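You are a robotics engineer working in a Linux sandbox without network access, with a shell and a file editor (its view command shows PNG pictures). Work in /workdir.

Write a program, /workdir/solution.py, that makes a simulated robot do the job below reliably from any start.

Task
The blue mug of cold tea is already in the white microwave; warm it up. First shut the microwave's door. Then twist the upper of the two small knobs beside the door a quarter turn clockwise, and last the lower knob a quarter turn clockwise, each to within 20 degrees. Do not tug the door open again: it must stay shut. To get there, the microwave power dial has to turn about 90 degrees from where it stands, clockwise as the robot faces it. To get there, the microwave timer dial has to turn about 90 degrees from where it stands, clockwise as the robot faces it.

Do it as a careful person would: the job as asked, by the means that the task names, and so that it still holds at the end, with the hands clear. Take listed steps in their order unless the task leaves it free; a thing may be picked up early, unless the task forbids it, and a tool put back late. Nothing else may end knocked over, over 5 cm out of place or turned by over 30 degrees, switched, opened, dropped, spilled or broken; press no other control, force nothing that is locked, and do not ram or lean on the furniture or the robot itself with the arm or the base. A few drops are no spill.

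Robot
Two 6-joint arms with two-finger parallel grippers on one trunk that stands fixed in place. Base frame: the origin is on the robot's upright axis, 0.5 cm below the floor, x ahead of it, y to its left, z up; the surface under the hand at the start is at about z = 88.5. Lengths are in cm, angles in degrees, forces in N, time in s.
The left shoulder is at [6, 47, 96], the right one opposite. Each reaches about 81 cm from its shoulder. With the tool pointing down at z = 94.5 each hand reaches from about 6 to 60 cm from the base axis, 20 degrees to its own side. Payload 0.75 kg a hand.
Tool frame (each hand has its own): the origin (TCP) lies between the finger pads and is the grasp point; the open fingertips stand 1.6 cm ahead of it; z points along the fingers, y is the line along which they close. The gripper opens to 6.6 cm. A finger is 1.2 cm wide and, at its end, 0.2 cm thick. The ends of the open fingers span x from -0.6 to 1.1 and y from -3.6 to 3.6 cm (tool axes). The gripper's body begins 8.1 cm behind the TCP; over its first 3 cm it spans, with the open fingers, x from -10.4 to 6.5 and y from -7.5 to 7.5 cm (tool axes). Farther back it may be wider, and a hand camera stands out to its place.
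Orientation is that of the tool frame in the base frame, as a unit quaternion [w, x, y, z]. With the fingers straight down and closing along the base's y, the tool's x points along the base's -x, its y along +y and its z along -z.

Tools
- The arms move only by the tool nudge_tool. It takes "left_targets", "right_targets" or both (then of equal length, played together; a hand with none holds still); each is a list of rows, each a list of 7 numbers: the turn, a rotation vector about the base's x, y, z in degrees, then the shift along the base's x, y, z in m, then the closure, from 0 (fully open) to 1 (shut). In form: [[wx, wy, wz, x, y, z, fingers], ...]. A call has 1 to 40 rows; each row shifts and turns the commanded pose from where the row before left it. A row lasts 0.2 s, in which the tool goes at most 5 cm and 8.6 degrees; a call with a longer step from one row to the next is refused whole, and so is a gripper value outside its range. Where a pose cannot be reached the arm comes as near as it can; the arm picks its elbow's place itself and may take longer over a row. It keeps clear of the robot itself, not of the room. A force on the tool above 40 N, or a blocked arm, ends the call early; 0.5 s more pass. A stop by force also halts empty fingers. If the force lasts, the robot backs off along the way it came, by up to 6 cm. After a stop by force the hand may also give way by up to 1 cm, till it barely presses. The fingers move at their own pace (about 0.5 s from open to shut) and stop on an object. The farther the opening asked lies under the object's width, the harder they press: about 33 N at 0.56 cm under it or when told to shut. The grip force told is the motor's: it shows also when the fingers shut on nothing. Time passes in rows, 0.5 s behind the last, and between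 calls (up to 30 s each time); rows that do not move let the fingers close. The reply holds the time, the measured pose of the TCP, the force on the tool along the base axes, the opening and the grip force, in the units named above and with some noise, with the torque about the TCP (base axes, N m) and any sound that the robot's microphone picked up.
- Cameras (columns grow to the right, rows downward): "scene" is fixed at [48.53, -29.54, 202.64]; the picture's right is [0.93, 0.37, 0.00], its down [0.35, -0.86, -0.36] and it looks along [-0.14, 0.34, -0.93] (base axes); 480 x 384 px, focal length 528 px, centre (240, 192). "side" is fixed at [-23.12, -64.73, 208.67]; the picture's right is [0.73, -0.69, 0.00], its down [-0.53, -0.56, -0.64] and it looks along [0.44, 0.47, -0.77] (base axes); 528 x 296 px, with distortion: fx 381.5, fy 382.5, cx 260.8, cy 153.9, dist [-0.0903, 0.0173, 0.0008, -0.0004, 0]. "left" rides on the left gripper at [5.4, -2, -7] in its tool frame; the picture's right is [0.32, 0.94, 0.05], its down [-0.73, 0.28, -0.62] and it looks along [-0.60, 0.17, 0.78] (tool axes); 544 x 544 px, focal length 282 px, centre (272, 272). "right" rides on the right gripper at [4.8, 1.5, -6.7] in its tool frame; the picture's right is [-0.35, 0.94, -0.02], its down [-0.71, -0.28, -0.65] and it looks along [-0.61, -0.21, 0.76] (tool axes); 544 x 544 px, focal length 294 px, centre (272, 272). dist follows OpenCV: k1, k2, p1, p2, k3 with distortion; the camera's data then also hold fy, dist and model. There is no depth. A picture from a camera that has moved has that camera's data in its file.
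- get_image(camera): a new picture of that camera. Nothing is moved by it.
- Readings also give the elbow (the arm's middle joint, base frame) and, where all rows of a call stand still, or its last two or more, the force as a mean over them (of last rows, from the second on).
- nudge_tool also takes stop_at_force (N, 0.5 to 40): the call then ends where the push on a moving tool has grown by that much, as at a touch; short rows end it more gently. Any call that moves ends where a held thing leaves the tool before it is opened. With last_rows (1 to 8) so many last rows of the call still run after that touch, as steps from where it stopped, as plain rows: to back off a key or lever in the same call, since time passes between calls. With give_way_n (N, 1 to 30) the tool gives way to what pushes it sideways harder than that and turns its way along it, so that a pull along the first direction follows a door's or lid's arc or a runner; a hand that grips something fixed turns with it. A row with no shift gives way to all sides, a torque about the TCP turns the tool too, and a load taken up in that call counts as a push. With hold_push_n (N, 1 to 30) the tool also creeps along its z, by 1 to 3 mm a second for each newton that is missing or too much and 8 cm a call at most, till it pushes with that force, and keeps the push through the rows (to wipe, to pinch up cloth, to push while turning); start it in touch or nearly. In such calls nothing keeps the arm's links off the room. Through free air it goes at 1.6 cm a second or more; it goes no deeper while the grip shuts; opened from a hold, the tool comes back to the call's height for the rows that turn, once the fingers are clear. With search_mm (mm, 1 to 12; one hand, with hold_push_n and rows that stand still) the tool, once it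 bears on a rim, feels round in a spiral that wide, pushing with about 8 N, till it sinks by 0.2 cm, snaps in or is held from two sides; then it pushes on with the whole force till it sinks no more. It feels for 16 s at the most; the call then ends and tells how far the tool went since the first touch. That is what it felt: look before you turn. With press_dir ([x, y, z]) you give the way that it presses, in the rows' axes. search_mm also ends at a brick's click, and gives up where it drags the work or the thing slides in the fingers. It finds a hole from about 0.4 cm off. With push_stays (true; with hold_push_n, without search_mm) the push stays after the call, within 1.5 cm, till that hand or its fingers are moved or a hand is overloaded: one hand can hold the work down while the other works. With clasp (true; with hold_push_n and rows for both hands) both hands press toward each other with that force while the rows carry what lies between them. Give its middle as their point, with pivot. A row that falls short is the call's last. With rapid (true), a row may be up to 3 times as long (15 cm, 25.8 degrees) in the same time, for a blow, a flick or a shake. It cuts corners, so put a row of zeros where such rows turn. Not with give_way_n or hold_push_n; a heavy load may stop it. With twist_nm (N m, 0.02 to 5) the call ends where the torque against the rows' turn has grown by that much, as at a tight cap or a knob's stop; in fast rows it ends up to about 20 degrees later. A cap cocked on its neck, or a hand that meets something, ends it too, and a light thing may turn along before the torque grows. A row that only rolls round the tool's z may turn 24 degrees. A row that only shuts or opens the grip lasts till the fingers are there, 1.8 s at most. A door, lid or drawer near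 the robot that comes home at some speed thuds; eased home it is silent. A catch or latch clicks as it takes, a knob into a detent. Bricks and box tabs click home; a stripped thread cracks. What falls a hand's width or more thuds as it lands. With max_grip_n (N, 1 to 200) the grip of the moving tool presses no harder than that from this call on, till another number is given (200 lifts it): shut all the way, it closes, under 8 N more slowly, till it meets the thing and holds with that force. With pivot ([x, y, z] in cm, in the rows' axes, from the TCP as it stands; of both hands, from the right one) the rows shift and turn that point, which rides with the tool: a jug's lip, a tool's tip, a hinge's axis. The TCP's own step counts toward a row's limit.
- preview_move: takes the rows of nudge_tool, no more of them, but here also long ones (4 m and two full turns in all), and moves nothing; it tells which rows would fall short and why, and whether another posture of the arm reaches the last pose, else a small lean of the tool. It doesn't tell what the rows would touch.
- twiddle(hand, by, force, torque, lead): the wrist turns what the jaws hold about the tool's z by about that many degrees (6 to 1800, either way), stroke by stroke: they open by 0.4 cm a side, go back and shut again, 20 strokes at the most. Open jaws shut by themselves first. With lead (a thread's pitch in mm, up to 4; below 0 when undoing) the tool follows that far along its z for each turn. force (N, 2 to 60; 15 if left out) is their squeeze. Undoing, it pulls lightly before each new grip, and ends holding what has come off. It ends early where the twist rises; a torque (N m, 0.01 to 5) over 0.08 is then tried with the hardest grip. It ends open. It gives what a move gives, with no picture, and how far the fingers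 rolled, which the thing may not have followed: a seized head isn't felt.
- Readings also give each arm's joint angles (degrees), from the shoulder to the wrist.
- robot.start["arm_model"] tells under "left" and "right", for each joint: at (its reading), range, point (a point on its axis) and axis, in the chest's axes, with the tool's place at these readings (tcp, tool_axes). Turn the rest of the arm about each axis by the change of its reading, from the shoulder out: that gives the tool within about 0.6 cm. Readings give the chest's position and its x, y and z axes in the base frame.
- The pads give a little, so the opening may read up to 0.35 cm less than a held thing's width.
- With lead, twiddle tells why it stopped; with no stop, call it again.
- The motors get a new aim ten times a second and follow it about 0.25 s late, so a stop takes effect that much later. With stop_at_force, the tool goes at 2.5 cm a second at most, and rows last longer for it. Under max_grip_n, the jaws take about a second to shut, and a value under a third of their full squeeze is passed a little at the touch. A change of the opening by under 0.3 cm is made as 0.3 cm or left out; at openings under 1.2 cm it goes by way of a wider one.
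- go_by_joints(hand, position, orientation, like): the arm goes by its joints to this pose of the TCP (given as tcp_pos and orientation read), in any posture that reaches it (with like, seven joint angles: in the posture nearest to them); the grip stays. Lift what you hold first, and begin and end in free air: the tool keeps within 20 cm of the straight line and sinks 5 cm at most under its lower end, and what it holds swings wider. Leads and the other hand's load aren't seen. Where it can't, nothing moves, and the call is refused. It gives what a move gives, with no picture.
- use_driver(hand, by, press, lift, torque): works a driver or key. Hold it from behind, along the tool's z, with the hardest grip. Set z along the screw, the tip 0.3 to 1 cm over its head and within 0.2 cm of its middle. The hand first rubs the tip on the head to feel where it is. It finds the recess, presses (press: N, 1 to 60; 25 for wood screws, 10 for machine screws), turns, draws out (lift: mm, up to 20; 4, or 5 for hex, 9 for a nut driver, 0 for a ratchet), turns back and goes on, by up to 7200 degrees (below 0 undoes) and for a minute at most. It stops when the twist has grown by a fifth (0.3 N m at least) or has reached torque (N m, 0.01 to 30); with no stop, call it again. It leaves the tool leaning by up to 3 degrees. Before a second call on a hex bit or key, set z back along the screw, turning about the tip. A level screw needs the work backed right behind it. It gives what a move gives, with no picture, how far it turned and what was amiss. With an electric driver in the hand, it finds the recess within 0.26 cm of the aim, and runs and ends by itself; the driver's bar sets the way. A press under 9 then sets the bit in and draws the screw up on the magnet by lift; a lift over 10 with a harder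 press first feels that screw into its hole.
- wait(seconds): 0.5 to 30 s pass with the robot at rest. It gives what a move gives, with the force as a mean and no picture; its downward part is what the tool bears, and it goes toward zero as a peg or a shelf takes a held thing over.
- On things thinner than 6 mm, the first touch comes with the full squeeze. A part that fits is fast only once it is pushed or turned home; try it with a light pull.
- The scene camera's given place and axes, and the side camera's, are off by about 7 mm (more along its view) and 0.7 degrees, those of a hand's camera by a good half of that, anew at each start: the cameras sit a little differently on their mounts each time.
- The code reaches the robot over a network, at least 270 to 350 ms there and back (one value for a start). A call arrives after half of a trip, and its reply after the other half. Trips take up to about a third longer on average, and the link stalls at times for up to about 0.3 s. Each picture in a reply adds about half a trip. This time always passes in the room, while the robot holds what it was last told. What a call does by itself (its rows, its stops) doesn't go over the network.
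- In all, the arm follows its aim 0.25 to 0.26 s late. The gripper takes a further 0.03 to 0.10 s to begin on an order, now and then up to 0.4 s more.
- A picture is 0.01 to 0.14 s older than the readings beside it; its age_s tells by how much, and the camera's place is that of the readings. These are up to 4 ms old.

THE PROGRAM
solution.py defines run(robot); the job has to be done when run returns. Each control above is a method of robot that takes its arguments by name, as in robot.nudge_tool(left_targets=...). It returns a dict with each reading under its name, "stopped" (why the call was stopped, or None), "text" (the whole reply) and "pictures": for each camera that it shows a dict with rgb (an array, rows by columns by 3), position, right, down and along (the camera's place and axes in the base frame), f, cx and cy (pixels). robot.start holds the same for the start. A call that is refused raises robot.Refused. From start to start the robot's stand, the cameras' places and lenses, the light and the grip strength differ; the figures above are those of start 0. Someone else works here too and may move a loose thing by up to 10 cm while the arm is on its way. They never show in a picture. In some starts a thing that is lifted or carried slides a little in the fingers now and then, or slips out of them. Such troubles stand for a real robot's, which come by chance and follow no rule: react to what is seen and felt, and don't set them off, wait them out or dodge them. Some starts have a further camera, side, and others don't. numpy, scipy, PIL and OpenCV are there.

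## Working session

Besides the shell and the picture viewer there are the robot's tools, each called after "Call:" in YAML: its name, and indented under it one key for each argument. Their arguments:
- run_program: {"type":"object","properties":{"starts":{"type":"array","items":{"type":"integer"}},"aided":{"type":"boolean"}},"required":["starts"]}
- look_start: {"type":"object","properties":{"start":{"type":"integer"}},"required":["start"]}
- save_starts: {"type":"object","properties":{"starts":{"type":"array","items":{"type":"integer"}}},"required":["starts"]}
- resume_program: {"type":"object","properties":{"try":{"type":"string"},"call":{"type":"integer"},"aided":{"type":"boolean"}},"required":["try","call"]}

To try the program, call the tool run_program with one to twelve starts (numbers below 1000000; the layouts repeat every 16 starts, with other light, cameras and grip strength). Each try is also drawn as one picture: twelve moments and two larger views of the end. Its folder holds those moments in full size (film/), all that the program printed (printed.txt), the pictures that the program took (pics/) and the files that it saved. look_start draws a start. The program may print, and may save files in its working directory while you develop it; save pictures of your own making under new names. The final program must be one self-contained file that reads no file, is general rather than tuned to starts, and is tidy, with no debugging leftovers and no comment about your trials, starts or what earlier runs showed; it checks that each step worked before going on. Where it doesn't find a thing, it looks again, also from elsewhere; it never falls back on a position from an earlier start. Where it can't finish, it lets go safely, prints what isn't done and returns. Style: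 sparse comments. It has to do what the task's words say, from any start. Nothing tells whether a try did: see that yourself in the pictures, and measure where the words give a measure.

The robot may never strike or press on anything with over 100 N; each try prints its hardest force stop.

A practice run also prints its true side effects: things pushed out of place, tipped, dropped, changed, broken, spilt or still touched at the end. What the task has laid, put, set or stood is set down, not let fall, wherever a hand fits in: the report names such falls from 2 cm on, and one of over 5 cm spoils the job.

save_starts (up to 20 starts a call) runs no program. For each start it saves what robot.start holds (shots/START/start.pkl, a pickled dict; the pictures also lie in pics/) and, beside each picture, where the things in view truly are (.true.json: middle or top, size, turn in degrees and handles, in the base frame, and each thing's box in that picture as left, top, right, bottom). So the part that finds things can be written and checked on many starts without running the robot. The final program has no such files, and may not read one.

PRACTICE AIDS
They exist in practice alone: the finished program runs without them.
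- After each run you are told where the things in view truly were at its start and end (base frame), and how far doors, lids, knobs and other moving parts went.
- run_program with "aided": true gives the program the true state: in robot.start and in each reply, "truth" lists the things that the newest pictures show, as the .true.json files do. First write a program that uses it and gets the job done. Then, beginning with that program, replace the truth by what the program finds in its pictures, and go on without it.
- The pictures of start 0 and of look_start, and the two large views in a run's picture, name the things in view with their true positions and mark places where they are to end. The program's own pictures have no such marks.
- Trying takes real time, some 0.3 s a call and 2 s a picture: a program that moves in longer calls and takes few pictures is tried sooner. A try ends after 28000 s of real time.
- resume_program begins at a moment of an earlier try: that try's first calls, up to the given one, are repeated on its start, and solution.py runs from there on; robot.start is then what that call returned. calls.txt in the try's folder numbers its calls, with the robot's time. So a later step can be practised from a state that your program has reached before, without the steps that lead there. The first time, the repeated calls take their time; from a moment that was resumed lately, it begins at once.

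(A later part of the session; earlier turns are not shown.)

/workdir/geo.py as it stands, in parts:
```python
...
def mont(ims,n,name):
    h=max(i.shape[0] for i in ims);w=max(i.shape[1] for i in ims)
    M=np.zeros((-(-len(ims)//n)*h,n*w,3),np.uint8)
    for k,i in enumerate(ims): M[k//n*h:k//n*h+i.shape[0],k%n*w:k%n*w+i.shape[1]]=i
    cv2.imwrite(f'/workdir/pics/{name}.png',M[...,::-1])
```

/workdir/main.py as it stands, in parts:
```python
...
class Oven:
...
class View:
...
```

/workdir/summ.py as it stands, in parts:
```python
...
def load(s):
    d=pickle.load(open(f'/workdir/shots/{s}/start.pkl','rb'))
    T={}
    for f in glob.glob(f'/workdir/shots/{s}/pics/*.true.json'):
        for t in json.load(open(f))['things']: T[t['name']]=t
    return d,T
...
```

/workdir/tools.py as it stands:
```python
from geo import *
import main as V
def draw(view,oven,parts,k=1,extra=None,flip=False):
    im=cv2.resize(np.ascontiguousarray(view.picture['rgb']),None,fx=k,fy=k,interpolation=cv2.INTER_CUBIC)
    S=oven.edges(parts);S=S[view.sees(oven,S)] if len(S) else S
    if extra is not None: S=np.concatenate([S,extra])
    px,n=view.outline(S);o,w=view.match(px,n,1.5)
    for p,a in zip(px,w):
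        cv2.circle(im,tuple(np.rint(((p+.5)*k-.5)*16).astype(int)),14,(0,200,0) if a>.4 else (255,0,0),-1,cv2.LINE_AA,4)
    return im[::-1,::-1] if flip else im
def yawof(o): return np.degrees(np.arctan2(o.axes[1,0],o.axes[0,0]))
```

Call:
run_program:
  starts: [97,98,99,101,102,103]

```text
start 97: the program ran to its end; ended at 100 s after 45 calls; force stops 1, the hardest at 40 N; side effects: none; picture: runs/011_start97/film.png
truly, at the start (base frame, cm): microwave door middle [46.0, 37.5, 102.9], turned to 99.0 degrees (shut 0.0, open 100.0); microwave power dial middle [61.8, -4.0, 108.2], turned to 0.0 degrees (shut 0.0, open 180.0); microwave timer dial middle [61.8, -4.0, 98.5], turned to -0.0 degrees (shut 0.0, open 300.0); tea mug middle [39.8, -56.2, 92.3], turned -147.0 degrees; muslin tea bundle middle [41.7, -44.6, 88.9]; muslin tea bundle middle [41.7, -37.6, 88.9]; herb brewer nozzle needle middle [64.2, -54.6, 102.6], slid to -0.0 (shut 0.0, open 0.3); herb brewer brew key middle [69.8, -60.6, 103.6], slid to -0.0 (shut 0.0, open 0.3)
truly, at the end (base frame, cm): microwave door middle [64.6, 19.0, 102.9], turned to -0.0 degrees (shut 0.0, open 100.0); microwave power dial middle [61.8, -4.0, 108.2], turned to 14.4 degrees (shut 0.0, open 180.0); microwave timer dial middle [61.8, -4.0, 98.5], turned to -0.0 degrees (shut 0.0, open 300.0)
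truly, parts that move: microwave door turns from 0 (shut) to 100 (open) degrees: 99 at the start, -0 to 99 on the way, -0 at the end; microwave power dial turns from 0 (shut) to 180 (open) degrees: 0 at the start, 0 to 14.5 on the way, 14.4 at the end; microwave timer dial turns from 0 (shut) to 300 (open) degrees: -0 at the start, -0 to -0 on the way, -0 at the end; herb brewer nozzle needle slides from 0 (shut) to 3 (open) mm: -0 at the start, -0 to -0 on the way, -0 at the end; herb brewer brew key slides from 0 (shut) to 3 (open) mm: -0 at the start, -0 to -0 on the way, -0 at the end; aroma diffuser lid turns from 0 (shut) to 98 (open) degrees: -0 at the start, -0 to -0 on the way, -0 at the end; microwave turntable turns from 0 (shut) to 90 (open) degrees: 0 at the start, 0 to 0 on the way, 0 at the end
Not done: turning the upper knob, turning the lower knob, seeing that the door stayed shut (stopped in row 7 (right hand): the force on the tool passed its limit at 40 N (the readings are from after the stop); the commanded pose is now the measured one).

start 98: the program ran to its end; ended at 83 s after 39 calls; force stops 0; side effects: none; picture: runs/011_start98/film.png
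truly, at the start (base frame, cm): microwave door middle [43.4, 31.8, 102.7], turned to 77.9 degrees (shut 0.0, open 100.0); microwave power dial middle [58.7, -3.4, 108.1], turned to 0.0 degrees (shut 0.0, open 180.0); microwave timer dial middle [58.7, -3.4, 98.4], turned to -0.0 degrees (shut 0.0, open 300.0); muslin tea bundle middle [38.7, -37.1, 88.7]
truly, at the end (base frame, cm): microwave door middle [52.5, 21.2, 102.7], turned to 30.3 degrees (shut 0.0, open 100.0); microwave power dial middle [58.7, -3.4, 108.1], turned to 0.0 degrees (shut 0.0, open 180.0); microwave timer dial middle [58.7, -3.4, 98.4], turned to -0.0 degrees (shut 0.0, open 300.0); muslin tea bundle middle [38.7, -37.1, 88.7]
truly, parts that move: microwave door turns from 0 (shut) to 100 (open) degrees: 77.9 at the start, 19 to 77.9 on the way, 30.3 at the end; microwave power dial turns from 0 (shut) to 180 (open) degrees: 0 at the start, 0 to 0 on the way, 0 at the end; microwave timer dial turns from 0 (shut) to 300 (open) degrees: -0 at the start, -0 to -0 on the way, -0 at the end; aroma diffuser power switch turns from -28 (shut) to 28 (open) degrees: -28 at the start, -28 to -28 on the way, -28 at the end; microwave turntable turns from 0 (shut) to 90 (open) degrees: 0 at the start, 0 to 0 on the way, 0 at the end
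Not done: shutting the door, turning the upper knob, turning the lower knob, seeing that the door stayed shut (the door is not latched).

start 99: the program ran to its end; ended at 156 s after 69 calls; force stops 3, the hardest at 40 N; side effects: none; picture: runs/011_start99/film.png
truly, at the start (base frame, cm): microwave door middle [44.7, 22.5, 103.6], turned to 78.8 degrees (shut 0.0, open 100.0); microwave power dial middle [60.8, -12.5, 108.9], turned to 0.0 degrees (shut 0.0, open 180.0); microwave timer dial middle [60.8, -12.5, 99.2], turned to -0.0 degrees (shut 0.0, open 300.0)
truly, at the end (base frame, cm): microwave door middle [63.0, 10.5, 103.6], turned to -0.0 degrees (shut 0.0, open 100.0); microwave power dial middle [60.8, -12.5, 108.9], turned to 90.6 degrees (shut 0.0, open 180.0); microwave timer dial middle [60.8, -12.5, 99.2], turned to 85.9 degrees (shut 0.0, open 300.0); muslin tea bundle middle [41.7, -46.7, 89.5]
truly, parts that move: microwave door turns from 0 (shut) to 100 (open) degrees: 78.8 at the start, -0 to 78.8 on the way, -0 at the end; microwave power dial turns from 0 (shut) to 180 (open) degrees: 0 at the start, 0 to 90.6 on the way, 90.6 at the end; microwave timer dial turns from 0 (shut) to 300 (open) degrees: -0 at the start, -0 to 89.2 on the way, 85.9 at the end; aroma diffuser power switch turns from -28 (shut) to 28 (open) degrees: -28 at the start, -28 to -28 on the way, -28 at the end; microwave turntable turns from 0 (shut) to 90 (open) degrees: 0 at the start, 0 to 381.1 on the way, 381.1 at the end
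The door is shut and both knobs have had their quarter turn.

start 101: the program ran to its end; ended at 131 s after 56 calls; force stops 0; side effects: none; picture: runs/011_start101/film.png
truly, at the start (base frame, cm): microwave door middle [48.5, 28.3, 104.1], turned to 77.7 degrees (shut 0.0, open 100.0); microwave power dial middle [62.7, -7.2, 109.4], turned to 0.0 degrees (shut 0.0, open 180.0); microwave timer dial middle [62.7, -7.2, 99.7], turned to -0.0 degrees (shut 0.0, open 300.0); muslin tea bundle middle [41.4, -47.3, 90.0]; muslin tea bundle middle [41.6, -40.3, 90.0]; tea mug middle [37.2, -65.9, 93.5], turned 153.0 degrees; herb brewer nozzle needle middle [63.6, -57.9, 103.8], slid to -0.0 (shut 0.0, open 0.3); bar jug middle [47.5, -79.1, 96.0], turned -79.0 degrees; herb brewer brew key middle [69.1, -64.1, 104.8], slid to -0.0 (shut 0.0, open 0.3)
truly, at the end (base frame, cm): microwave door middle [66.1, 15.7, 104.1], turned to 0.0 degrees (shut 0.0, open 100.0); microwave power dial middle [62.7, -7.2, 109.4], turned to 90.9 degrees (shut 0.0, open 180.0); microwave timer dial middle [62.7, -7.2, 99.7], turned to 86.0 degrees (shut 0.0, open 300.0); muslin tea bundle middle [41.6, -40.3, 90.0]
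truly, parts that move: microwave door turns from 0 (shut) to 100 (open) degrees: 77.7 at the start, 0 to 77.7 on the way, 0 at the end; microwave power dial turns from 0 (shut) to 180 (open) degrees: 0 at the start, 0 to 90.9 on the way, 90.9 at the end; microwave timer dial turns from 0 (shut) to 300 (open) degrees: -0 at the start, -0 to 89.3 on the way, 86 at the end; herb brewer nozzle needle slides from 0 (shut) to 3 (open) mm: -0 at the start, -0 to -0 on the way, -0 at the end; herb brewer brew key slides from 0 (shut) to 3 (open) mm: -0 at the start, -0 to -0 on the way, -0 at the end; aroma diffuser power switch turns from -28 (shut) to 28 (open) degrees: -28 at the start, -28 to -28 on the way, -28 at the end; microwave turntable turns from 0 (shut) to 90 (open) degrees: 0 at the start, 0 to 394 on the way, 394 at the end
The door is shut and both knobs have had their quarter turn.

start 102: the program ran to its end; ended at 133 s after 62 calls; force stops 0; side effects: none; picture: runs/011_start102/film.png
truly, at the start (base frame, cm): microwave door middle [37.7, 18.9, 103.9], turned to 67.2 degrees (shut 0.0, open 100.0); microwave power dial middle [55.2, -11.5, 109.3], turned to 0.0 degrees (shut 0.0, open 180.0); microwave timer dial middle [55.2, -11.5, 99.6], turned to -0.0 degrees (shut 0.0, open 300.0); aroma diffuser power switch middle [56.2, 44.9, 93.4], turned to -28.0 degrees (shut -28.0, open 28.0); aroma diffuser lid middle [65.8, 51.5, 105.5], turned to -0.0 degrees (shut 0.0, open 98.0); muslin tea bundle middle [39.1, -47.2, 89.9]; aroma diffuser middle [66.0, 51.5, 96.8], turned -83.0 degrees
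truly, at the end (base frame, cm): microwave door middle [55.3, 11.7, 103.9], turned to -0.0 degrees (shut 0.0, open 100.0); microwave power dial middle [55.2, -11.5, 109.3], turned to 90.8 degrees (shut 0.0, open 180.0); microwave timer dial middle [55.2, -11.5, 99.6], turned to 86.4 degrees (shut 0.0, open 300.0); muslin tea bundle middle [39.1, -47.2, 89.9]; aroma diffuser power switch middle [56.2, 44.9, 93.4], turned to -28.0 degrees (shut -28.0, open 28.0); aroma diffuser lid middle [65.8, 51.5, 105.5], turned to -0.0 degrees (shut 0.0, open 98.0)
truly, parts that move: microwave door turns from 0 (shut) to 100 (open) degrees: 67.2 at the start, -0 to 67.2 on the way, -0 at the end; microwave power dial turns from 0 (shut) to 180 (open) degrees: 0 at the start, 0 to 90.8 on the way, 90.8 at the end; microwave timer dial turns from 0 (shut) to 300 (open) degrees: -0 at the start, -0 to 89.6 on the way, 86.4 at the end; aroma diffuser power switch turns from -28 (shut) to 28 (open) degrees: -28 at the start, -28 to -28 on the way, -28 at the end; aroma diffuser lid turns from 0 (shut) to 98 (open) degrees: -0 at the start, -0 to -0 on the way, -0 at the end; microwave turntable turns from 0 (shut) to 90 (open) degrees: 0 at the start, 0 to 371.9 on the way, 371.9 at the end
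The door is shut and both knobs have had their quarter turn.

start 103: the program ran to its end; ended at 82 s after 39 calls; force stops 0; side effects: none; picture: runs/011_start103/film.png
truly, at the start (base frame, cm): microwave door middle [40.0, 33.8, 103.3], turned to 73.3 degrees (shut 0.0, open 100.0); microwave power dial middle [56.4, 0.7, 108.6], turned to 0.0 degrees (shut 0.0, open 180.0); microwave timer dial middle [56.4, 0.7, 98.9], turned to -0.0 degrees (shut 0.0, open 300.0); tea mug middle [41.2, -52.7, 92.7], turned 128.0 degrees; muslin tea bundle middle [38.4, -40.9, 89.2]; muslin tea bundle middle [38.1, -33.9, 89.2]; herb brewer nozzle needle middle [61.4, -49.8, 103.0], slid to -0.0 (shut 0.0, open 0.3); herb brewer brew key middle [67.3, -55.5, 104.0], slid to -0.0 (shut 0.0, open 0.3); bar jug middle [46.2, -81.3, 95.2], turned -83.0 degrees
truly, at the end (base frame, cm): microwave door middle [54.2, 23.7, 103.3], turned to 12.8 degrees (shut 0.0, open 100.0); microwave power dial middle [56.4, 0.7, 108.6], turned to 0.0 degrees (shut 0.0, open 180.0); microwave timer dial middle [56.4, 0.7, 98.9], turned to -0.0 degrees (shut 0.0, open 300.0); muslin tea bundle middle [38.1, -33.9, 89.2]
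truly, parts that move: microwave door turns from 0 (shut) to 100 (open) degrees: 73.3 at the start, 2.1 to 73.3 on the way, 12.8 at the end; microwave power dial turns from 0 (shut) to 180 (open) degrees: 0 at the start, 0 to 0 on the way, 0 at the end; microwave timer dial turns from 0 (shut) to 300 (open) degrees: -0 at the start, -0 to -0 on the way, -0 at the end; herb brewer nozzle needle slides from 0 (shut) to 3 (open) mm: -0 at the start, -0 to -0 on the way, -0 at the end; herb brewer brew key slides from 0 (shut) to 3 (open) mm: -0 at the start, -0 to -0 on the way, -0 at the end; microwave turntable turns from 0 (shut) to 90 (open) degrees: 0 at the start, 0 to 0 on the way, 0 at the end
Not done: shutting the door, turning the upper knob, turning the lower knob, seeing that the door stayed shut (the door is not latched).
```

```bash
cd /workdir; for s in 98 103; do echo == $s; cut -c1-170 runs/011_start$s/log.txt | sed -n '5,34p'; grep -A30 -m1 'door ' runs/011_start$s/log.txt | grep -v '^err' | cut -c1-170 | head -12; done
```

```text
== 98
3 nu l 9 8.7 [26.3, 12.46, 126.08] F [ 9 -15 19] Tx 0.29 o 6.6 0.0 [60 1 53 0 98 60]
err [ 0.27 -0.3 -0.46] [0.8 0.5 0.1]
4 nu l 15 13.0 [30.32, 42.17, 125.98] F [ 2 -1 7] Tx 0.1 o 0.0 25.5 [-32 -30 98 60 101 -70]
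err [-0.44 -0.03 0.78] [ 0. -0.4 -0.4]
5 nu l 3 14.5 [29.7, 43.2, 125.03] F [ 7 4 10] Tx -0.08 o 0.0 25.7 [-35 -34 101 58 99 -68]
6 nu l 3 16.0 [30.26, 42.37, 125.53] F [ -6 -4 -12] Tx 0.13 o 0.0 25.6 [-33 -31 99 60 101 -71]
sag [ 1.95 -1.3 1.35 -1.52 -2.43 0.28] play [0.15 0.66 0.69 0.36 0.49 0.39]
7 nu l 7 18.3 [30.52, 42.26, 113.67] F [7 7 8] Tx -0.22 o 0.0 26.2 [-31 -34 124 57 89 -88]
err [-0.26 0.09 -0.56] [ 1.2 0.4 -0.5]
8 pic left []
track tip [-28.22 4.15 7.76] jump [ 0.54 -0.02 -2.68] [-4.9 1.1 1.3] sup 0.75/50 0.65/81 0.00/0
9 nu l 6 22.4 [31.48, 35.43, 117.23] F [ 0 2 -8] Tx -0.1 o 0.0 25.8 [ -9 -37 120 54 74 -70]
err [-0.2 0.05 0.35] [-0.7 -0.3 0.4]
10 nu l 34 30.1 [47.75, 9.48, 119.59] F [-12 5 12] Tx 0.77 o 0.0 25.6 [ 46 2 92 -51 14 56]
err [-2.92 -2.54 3.16] [-4.7 -2.7 -6.2]
11 nu l 14 34.0 [53.89, 9.94, 116.98] F [-14 1 11] Tx -0.16 o 0.0 25.6 [ 44 12 85 -76 20 80]
err [-0.77 -0.99 0.59] [-1.1 -0.7 -0.7]
12 nu l 1 35.1 [54.15, 9.87, 116.95] F [-16 0 11] Tx -0.12 o 0.0 26.2 [ 44 12 84 -75 20 79]
13 nu l 1 36.2 [54.36, 9.81, 116.95] F [-18 -1 10] Tx 0.03 o 0.0 25.5 [ 44 13 83 -74 20 79]
14 nu l 1 37.3 [54.82, 9.77, 116.94] F [-16 -2 10] Tx 0.03 o 0.0 25.5 [ 43 13 83 -74 20 78]
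15 nu l 1 38.3 [55.15, 9.76, 116.96] F [-16 -1 11] Tx 0.0 o 0.0 25.5 [ 43 14 82 -73 20 77]
16 nu l 1 39.4 [55.58, 9.82, 116.98] F [-16 -2 11] Tx -0.03 o 0.0 26.3 [ 43 14 81 -72 20 75]
17 nu l 1 40.5 [55.89, 9.79, 116.96] F [-17 -2 11] Tx 0.01 o 0.0 25.8 [ 42 15 80 -71 19 75]
18 nu l 1 41.6 [56.18, 9.74, 116.97] F [-16 -1 11] Tx -0.04 o 0.0 26.1 [ 42 15 80 -70 19 74]
19 nu l 1 42.7 [56.57, 9.76, 116.95] F [-17 -1 12] Tx 0.0 o 0.0 25.5 [ 42 16 79 -69 19 73]
20 nu l 1 43.8 [56.9, 9.68, 116.96] F [-17 -1 12] Tx -0.02 o 0.0 26.0 [ 42 16 78 -68 19 72]
21 nu l 1 44.9 [57.21, 9.67, 116.99] F [-16 -2 12] Tx 0.05 o 0.0 26.1 [ 41 17 77 -67 18 71]
22 nu l 1 46.0 [57.67, 9.71, 116.97] F [-16 -1 11] Tx 0.0 o 0.0 25.5 [ 41 18 76 -66 18 69]
23 nu l 1 47.0 [58.01, 9.66, 116.94] F [-17 -1 11] Tx 0.04 o 0.0 25.5 [ 41 18 75 -65 18 68]
24 nu l 1 48.1 [58.34, 9.59, 116.96] F [-18 -2 11] Tx 0.03 o 0.0 25.9 [ 40 19 74 -64 18 67]
door 2.25
TROUBLE ('the door is not latched',)
38 nu r 3 80.9 [38.63, -3.73, 112.79] F [ -4 -10 -3] Tx -0.15 o 6.6 0.0 [ 69 20 66 -52 75 74]
39 nu r 5 82.8 [33.95, -3.13, 114.51] F [ 2 2 -6] Tx 0.2 o 6.6 0.0 [ 75 19 64 -53 82 74]
TROUBLE ("a pose is out of the right arm's reach",)
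== 103
3 nu l 9 8.5 [25.8, 13.36, 125.86] F [ 8 -14 17] Tx 0.21 o 6.6 0.1 [60 -2 56 0 97 59]
err [ 0.34 -0.48 -0.69] [1.2 0.5 0.1]
4 nu l 15 12.7 [25.46, 41.22, 128.09] F [-1 -3 2] Tx 0.07 o 0.0 20.2 [-40 -38 97 64 108 -66]
err [-0.64 -0.54 0.83] [ 0.4 -0.9 0.2]
5 nu l 3 14.2 [25.28, 42.09, 126.76] F [ 4 4 10] Tx -0.06 o 0.0 20.4 [-44 -41 101 62 107 -65]
6 nu l 3 15.7 [25.43, 41.62, 127.61] F [ -5 -5 -11] Tx 0.07 o 0.0 20.7 [-42 -38 99 64 109 -67]
sag [ 1.74 -1.17 1.19 -1.27 -2.12 0. ] play [0.26 0.84 0.63 0.17 0.29 0.29]
7 nu l 7 17.9 [25.82, 41.99, 115.95] F [4 8 6] Tx -0.21 o 0.0 20.0 [-41 -43 124 58 100 -86]
err [-0.32 0.23 -0.33] [ 0.9 0.2 -0.6]
8 pic left []
track tip [-29.71 1.83 10.66] jump [-0.68 -0.36 -0.01] [-5.1 -0.7 0.4] sup 0.84/60 0.86/123 0.00/0
9 nu l 5 21.8 [28.88, 35.49, 116.67] F [-8 0 -8] Tx -0.09 o 0.0 20.4 [-11 -44 124 54 75 -68]
err [-0.23 -0.09 0.42] [-1. -0.3 0.1]
10 nu l 34 29.4 [46.78, 12.53, 116.76] F [-8 9 0] Tx 0.07 o 0.0 20.6 [ 44 -3 101 -53 11 55]
err [-2.22 -2.77 0.87] [-1.8 -1.5 -6.4]
11 nu l 12 32.7 [52.12, 13.44, 116.82] F [-9 4 5] Tx -0.18 o 0.0 20.6 [ 42 5 95 -87 17 90]
err [-0.9 -1.05 1.05] [-0.9 -1.6 -1.7]
12 nu l 1 33.8 [52.49, 13.59, 116.83] F [-9 2 5] Tx -0.06 o 0.0 20.2 [ 41 5 95 -87 17 90]
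13 nu l 1 34.8 [52.88, 13.62, 116.83] F [-10 3 3] Tx 0.01 o 0.0 20.6 [ 41 6 94 -86 16 89]
14 nu l 1 35.8 [53.38, 13.67, 116.83] F [-10 2 3] Tx 0.06 o 0.0 20.3 [ 40 6 93 -85 16 88]
15 nu l 1 36.9 [53.76, 13.73, 116.82] F [-11 2 3] Tx 0.02 o 0.0 20.2 [ 40 7 92 -84 16 87]
16 nu l 1 37.9 [54.15, 13.7, 116.84] F [-10 4 4] Tx 0.02 o 0.0 20.3 [ 40 7 92 -84 15 86]
17 nu l 1 39.0 [54.44, 13.68, 116.82] F [-10 3 4] Tx 0.04 o 0.0 20.2 [ 40 8 91 -83 15 86]
18 nu l 1 40.0 [54.79, 13.7, 116.85] F [-11 1 3] Tx 0.06 o 0.0 19.9 [ 39 8 90 -82 14 85]
19 nu l 1 41.1 [55.21, 13.77, 116.82] F [-11 3 3] Tx 0.04 o 0.0 20.4 [ 39 9 90 -81 14 83]
20 nu l 1 42.1 [55.5, 13.77, 116.85] F [-10 3 5] Tx -0.02 o 0.0 20.1 [ 38 9 89 -81 14 83]
21 nu l 1 43.1 [55.92, 13.79, 116.83] F [-11 3 4] Tx 0.03 o 0.0 20.2 [ 38 10 88 -80 14 82]
22 nu l 1 44.1 [56.27, 13.81, 116.84] F [-10 2 5] Tx 0.05 o 0.0 20.0 [ 38 10 88 -79 13 81]
23 nu l 1 45.1 [56.67, 13.85, 116.83] F [-11 5 5] Tx 0.05 o 0.0 20.5 [ 37 11 87 -77 13 80]
24 nu l 1 46.1 [57.08, 13.92, 116.82] F [-14 6 5] Tx 0.08 o 0.0 20.2 [ 37 11 86 -76 13 78]
door 8.0
TROUBLE ('the door is not latched',)
38 nu r 3 79.8 [36.61, -0.56, 114.63] F [ -5 -23 -11] Tx 0.25 o 6.6 0.0 [ 73 25 55 -52 79 70]
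39 nu r 5 81.7 [31.71, -0.06, 116.13] F [ 0 -1 -9] Tx 0.26 o 6.6 0.2 [ 79 25 53 -54 86 70]
TROUBLE ("a pose is out of the right arm's reach",)
```

```bash
cd /workdir && echo == 97; cut -c1-150 runs/011_start97/log.txt | sed -n '15,19p;26,200p'; echo == 99;  grep -B2 -A1 TROUBLE runs/011_start99/log.txt | cut -c1-150; grep -c click runs/011_start99/log.txt
```

```text
== 97
track tip [-25.85 15.03 11.87] jump [-0.54 1.02 1.02] [ 2.3 1.2 -1.8] sup 0.83/61 0.88/140 0.00/0
9 nu l 6 22.6 [35.88, 43.99, 113.39] F [10 8 6] Tx 0.08 o 0.0 24.1 [-28 -18 112 56 91 -95]
err [-0.28 0.13 0.03] [ 0.3 -0.3 0. ]
10 nu l 34 30.4 [53.06, 9.83, 112.61] F [-10 12 -1] Tx -0.11 o 0.0 24.3 [ 42 11 90 -60 12 63]
err [-1.15 -0.7 -0.37] [-0.3 0. -3.1]
16 nu l 1 38.6 [59.92, 9.47, 112.95] F [-14 11 -1] Tx 0.13 o 0.0 24.0 [ 40 23 76 -77 16 80]
17 nu l 1 39.6 [60.22, 9.41, 112.9] F [-19 14 -1] Tx 0.16 o 0.0 24.2 [ 40 23 75 -76 16 78]
18 nu l 1 40.6 [60.42, 9.35, 112.9] F [-25 17 -1] Tx 0.25 o 0.0 24.1 [ 39 24 74 -74 16 77]
19 nu l 1 41.7 [60.73, 9.35, 112.88] F [-26 17 -1] Tx 0.19 o 0.0 24.2 [ 39 24 73 -73 16 76]
20 nu l 1 42.7 [61.11, 9.35, 112.87] F [-26 18 0] Tx 0.22 o 0.0 24.5 [ 39 25 72 -72 16 74] click
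21 nu l 5 44.5 [55.99, 11.44, 113.87] F [ 14 -12 -1] Tx -0.14 o 0.0 24.5 [ 41 14 87 -82 17 86]
err [ 0.27 -0.23 -0.25] [ 0.2 0.4 -0. ]
22 nu l 7 46.7 [55.44, 11.87, 125.61] F [-12 13 -11] Tx -0.08 o 0.0 24.2 [ 41 13 66 -36 30 37]
err [-0.28 0.21 -0.13] [0.5 0.7 0.1]
23 nu l 19 51.4 [28.94, 42.69, 127.3] F [ 2 -2 -9] Tx -0.03 o 0.0 24.1 [ 12 -33 84 -2 94 3]
err [-0.42 0.58 0.75] [-0.7 -0.7 1.7]
24 nu r 21 56.4 [41.05, -3.6, 112.89] F [ -7 -20 -10] Tx 0.22 o 6.6 0.1 [ 67 23 61 -51 74 71]
err [-0.19 -0.2 0.49] [ 0.3 -0.3 0.2]
25 pic right []
mount [-0.04 0.08 -0.51]
track tip [-21.31 -38.56 10.8 ] jump [-1.12 1.8 1.3 ] [-0.4 2.8 -1.2] sup 0.86/175 0.95/95 0.82/59
door 0.5
26 nu r 19 64.8 [48.69, -4.86, 107.08] F [1 4 5] Tx 0.03 o 6.6 0.1 [ 62 30 81 -98 63 38]
err [0.08 0.17 0.44] [1.1 0.2 0.6]
27 nu r 3 66.2 [49.61, -5.92, 107.45] F [ 9 19 -3] Tx 0.06 o 6.6 0.0 [ 60 28 84 -101 60 41]
28 nu r 3 67.6 [48.72, -5.1, 106.54] F [ -8 -17 0] Tx 0.0 o 6.6 0.1 [ 62 30 83 -98 63 38]
sag [ 0. -1. -0.85 0.18 0.54 -0.23] play [0.13 1.34 0.79 0.2 0.2 0.35]
29 nu r 4 69.2 [52.47, -5.12, 106.18] F [-11 -16 0] Tx 0.1 o 6.6 0.1 [ 58 34 76 -99 60 36]
err [-0.14 -0.03 -0.25] [-0.3 0.1 0.3]
30 pic right []
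track tip [-10.36 -39.36 4.63] jump [-1.24 0.82 -1.06] [ 0.9 -0.4 -2. ] sup 0.74/123 0.89/97 0.55/58
31 nu r 3 72.7 [53.93, -5.89, 107.48] F [-12 -18 -1] Tx -0.02 o 6.6 0.1 [ 56 35 73 -98 60 34]
err [0.07 0.05 0.06] [-0.1 -0.4 -0. ]
32 pic right []
track tip [ -8.98 -40.21 6.07] jump [-0.05 -0.12 0.06] [0.2 0.3 0.2] sup 0.71/114 0.91/90 0.49/44
33 nu r 6 76.8 [58.41, -6.12, 107.25] F [-15 -19 -2] Tx -0.1 o 6.6 0.1 [ 52 40 63 -95 56 30]
err [ 0.01 -0.07 0.07] [ 0.1 0.4 -0.3]
34 pic right []
track tip [ -4.41 -40.51 5.61] jump [ 0.09 -0.29 -0.41] [0.2 0.7 0.1] sup 0.78/98 0.87/71 0.50/36
35 nu r 3 80.3 [58.47, -5.75, 107.63] F [-16 -20 -1] Tx -0.11 o 6.6 0.1 [ 52 40 62 -94 55 28]
err [0.12 0.02 0.03] [-0. -0.2 -0. ]
36 pic right []
track tip [ -4.3 -40.16 6.01] jump [ 0.08 -0.04 0.03] [0.1 0.3 0. ] sup 0.77/91 0.83/69 0.49/33
37 nu r 5 84.4 [61.83, -5.96, 107.29] F [-19 -20 -1] Tx -0.06 o 6.6 0.1 [ 49 45 53 -92 52 24]
err [ 0.07 -0.06 -0.07] [-0.2 -0.2 0.3]
38 pic right []
track tip [ -1. -40.38 5.75] jump [-0.09 -0.18 -0.13] [0.2 0.2 0.3] sup 0.67/64 0.72/49 0.46/24
39 nu r 3 87.9 [61.89, -5.76, 107.53] F [-17 -23 -3] Tx -0.01 o 6.6 0.0 [ 50 46 52 -90 52 22]
err [ 0.03 -0.03 0.02] [ 0.1 0.2 -0. ]
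40 pic right []
track tip [ -0.96 -40.2 6. ] jump [ 0.01 -0.03 0.03] [-0.1 -0.3 0.1] sup 0.68/62 0.79/52 0.45/23
fin 0 6 6.0
41 nu r 3 91.8 [61.87, -5.73, 107.44] F [-17 -23 0] Tx -0.08 o 3.84 33.7 [ 50 46 51 -90 52 22]
42 nu r 21 94.0 [61.86, -5.78, 107.49] F [6 6 0] Tx -0.09 o 3.84 32.6 [ 49 45 52 -91 51 37] stopped in row 7 (right hand): the force on the tool passe
TROUBLE ('stopped in row 7 (right hand): the force on the tool passed its limit at 40 N (the readings are from after the stop); the commanded pose is 
43 nu r 3 95.6 [61.86, -5.78, 107.49] F [4 3 1] Tx 0.04 o 6.6 0.0 [ 49 45 52 -91 51 37]
44 nu r 5 97.5 [55.73, -5.71, 109.51] F [16 21 0] Tx 0.07 o 6.6 0.1 [ 55 36 66 -94 58 44]
err [-0.15 -0.16 1.6 ] [ 1. -0.8 -0.7]
45 nu r 9 100.1 [56.15, -5.03, 125.21] F [ -8 -10 -2] Tx -0.02 o 6.6 0.0 [ 55 46 15 -69 63 -4] row 9 (row 9: the arm is stretched; short by 0.4 cm and
TROUBLE ('right hand out of reach, approached as far as the arm can',)
== 99
20 nu l 1 42.6 [59.48, 3.38, 113.35] F [-29 22 -3] Tx 0.17 o 0.0 25.8 [ 45 31 61 -64 24 67]
21 nu l 1 43.9 [59.21, 2.67, 113.42] F [-3 -2 0] Tx -0.01 o 0.0 0.1 [ 46 32 60 -62 24 65] stopped in row 1 (left hand): the force on the tool passed i
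TROUBLE ('stopped in row 1 (left hand): the force on the tool passed its limit at 40 N (the readings are from after the stop); the commanded pose is n
22 nu l 6 46.0 [57.7, 4.28, 113.79] F [ 17 -16 0] Tx -0.16 o 0.0 0.0 [ 46 27 68 -71 25 75]
err [0.87 0.69 0.43] [-0.2 -0.2 0.8]
23 nu l 12 48.5 [59.36, 3.81, 116.57] F [ 6 -10 6] Tx -0.13 o 0.0 0.1 [ 45 30 59 -60 24 63] stopped in row 9 (left hand): the force on the tool passed
TROUBLE ('stopped in row 9 (left hand): the force on the tool passed its limit at 40 N (the readings are from after the stop); the commanded pose is n
24 nu l 8 51.1 [56.56, 3.59, 113.15] F [ 12 -12 -3] Tx -0.04 o 0.0 0.1 [ 48 26 70 -73 25 77]
err [-0.28 -0.01 -0.23] [ 0.2 0.1 -0. ]
25 nu l 6 53.2 [60.01, 3.14, 114.66] F [ 13 -13 2] Tx -0.15 o 0.0 0.0 [ 45 32 57 -58 24 61] stopped in row 6 (left hand): the force on the tool passed
TROUBLE ('stopped in row 6 (left hand): the force on the tool passed its limit at 40 N (the readings are from after the stop); the commanded pose is n
26 nu l 5 55.1 [54.22, 5.4, 117.23] F [ 14 -14 2] Tx -0.19 o 0.0 0.0 [ 48 19 75 -72 24 76]
2
```

```bash
cd /workdir
grep -n click runs/011_start99/log.txt | sed 's/stopped in.*one//' ; grep -h -m1 'track' runs/011_*/log.txt; grep -h -m1 found runs/011_*/log.txt; python3 - <<'E'
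from tools import *
ims=[]
for f in sorted(glob.glob('runs/011_*/log.pkl')):
    i,pic,free,o0,o1,parts,about,slack=pickle.load(open(f,'rb'))[1][0]
    v=V.View(pic);v.free=free
    ims.append(draw(v,V.Oven(**o1),parts,flip=True))
mont(ims,3,'a')
E
```

```text
39:25 nu l 6 53.2 [60.01, 3.14, 114.66] F [ 13 -13 2] Tx -0.15 o 0.0 0.0 [ 45 32 57 -58 24 61]  click
80:45 nu r 21 103.4 [58.2, -10.15, 109.52] F [12 15 1] Tx 0.05 o 3.84 32.8 [ 47 28 83 -113 44 132] click
track tip [-28.11 5.47 10.61] jump [ 0.47 1.48 -0.35] [ 1.4 0.9 -1.7] sup 0.81/53 0.90/97 0.00/0
track tip [-28.71 -1.51 13.06] jump [-0.09 -0.28 2.19] [-3.8 1.4 0.5] sup 0.87/35 0.77/118 0.00/0
track tip [-29.71 1.83 10.66] jump [-0.68 -0.36 -0.01] [-5.1 -0.7 0.4] sup 0.84/60 0.86/123 0.00/0
track tip [-25.85 15.03 11.87] jump [-0.54 1.02 1.02] [ 2.3 1.2 -1.8] sup 0.83/61 0.88/140 0.00/0
track tip [-28.22 4.15 7.76] jump [ 0.54 -0.02 -2.68] [-4.9 1.1 1.3] sup 0.75/50 0.65/81 0.00/0
track tip [-24.18 5.85 13.09] jump [1.36 0.36 2.08] [ 2.8 -0.2 -0.1] sup 0.79/57 0.94/116 0.00/0
found [ 65.54 33.96 102.42] 77.67 0.80/155 0.79/149
found [ 52.12 27.64 104.24] 67.13 0.82/165 0.89/173
found [ 54.43 40.22 104.07] 73.54 0.93/183 0.88/185
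found [ 62.39 36.08 101.82] 98.81 0.82/233 0.69/169
found [ 59.38 36.54 101.62] 77.83 0.82/159 0.82/191
found [ 61.94 27.88 103.75] 79.22 0.81/135 0.92/74
```

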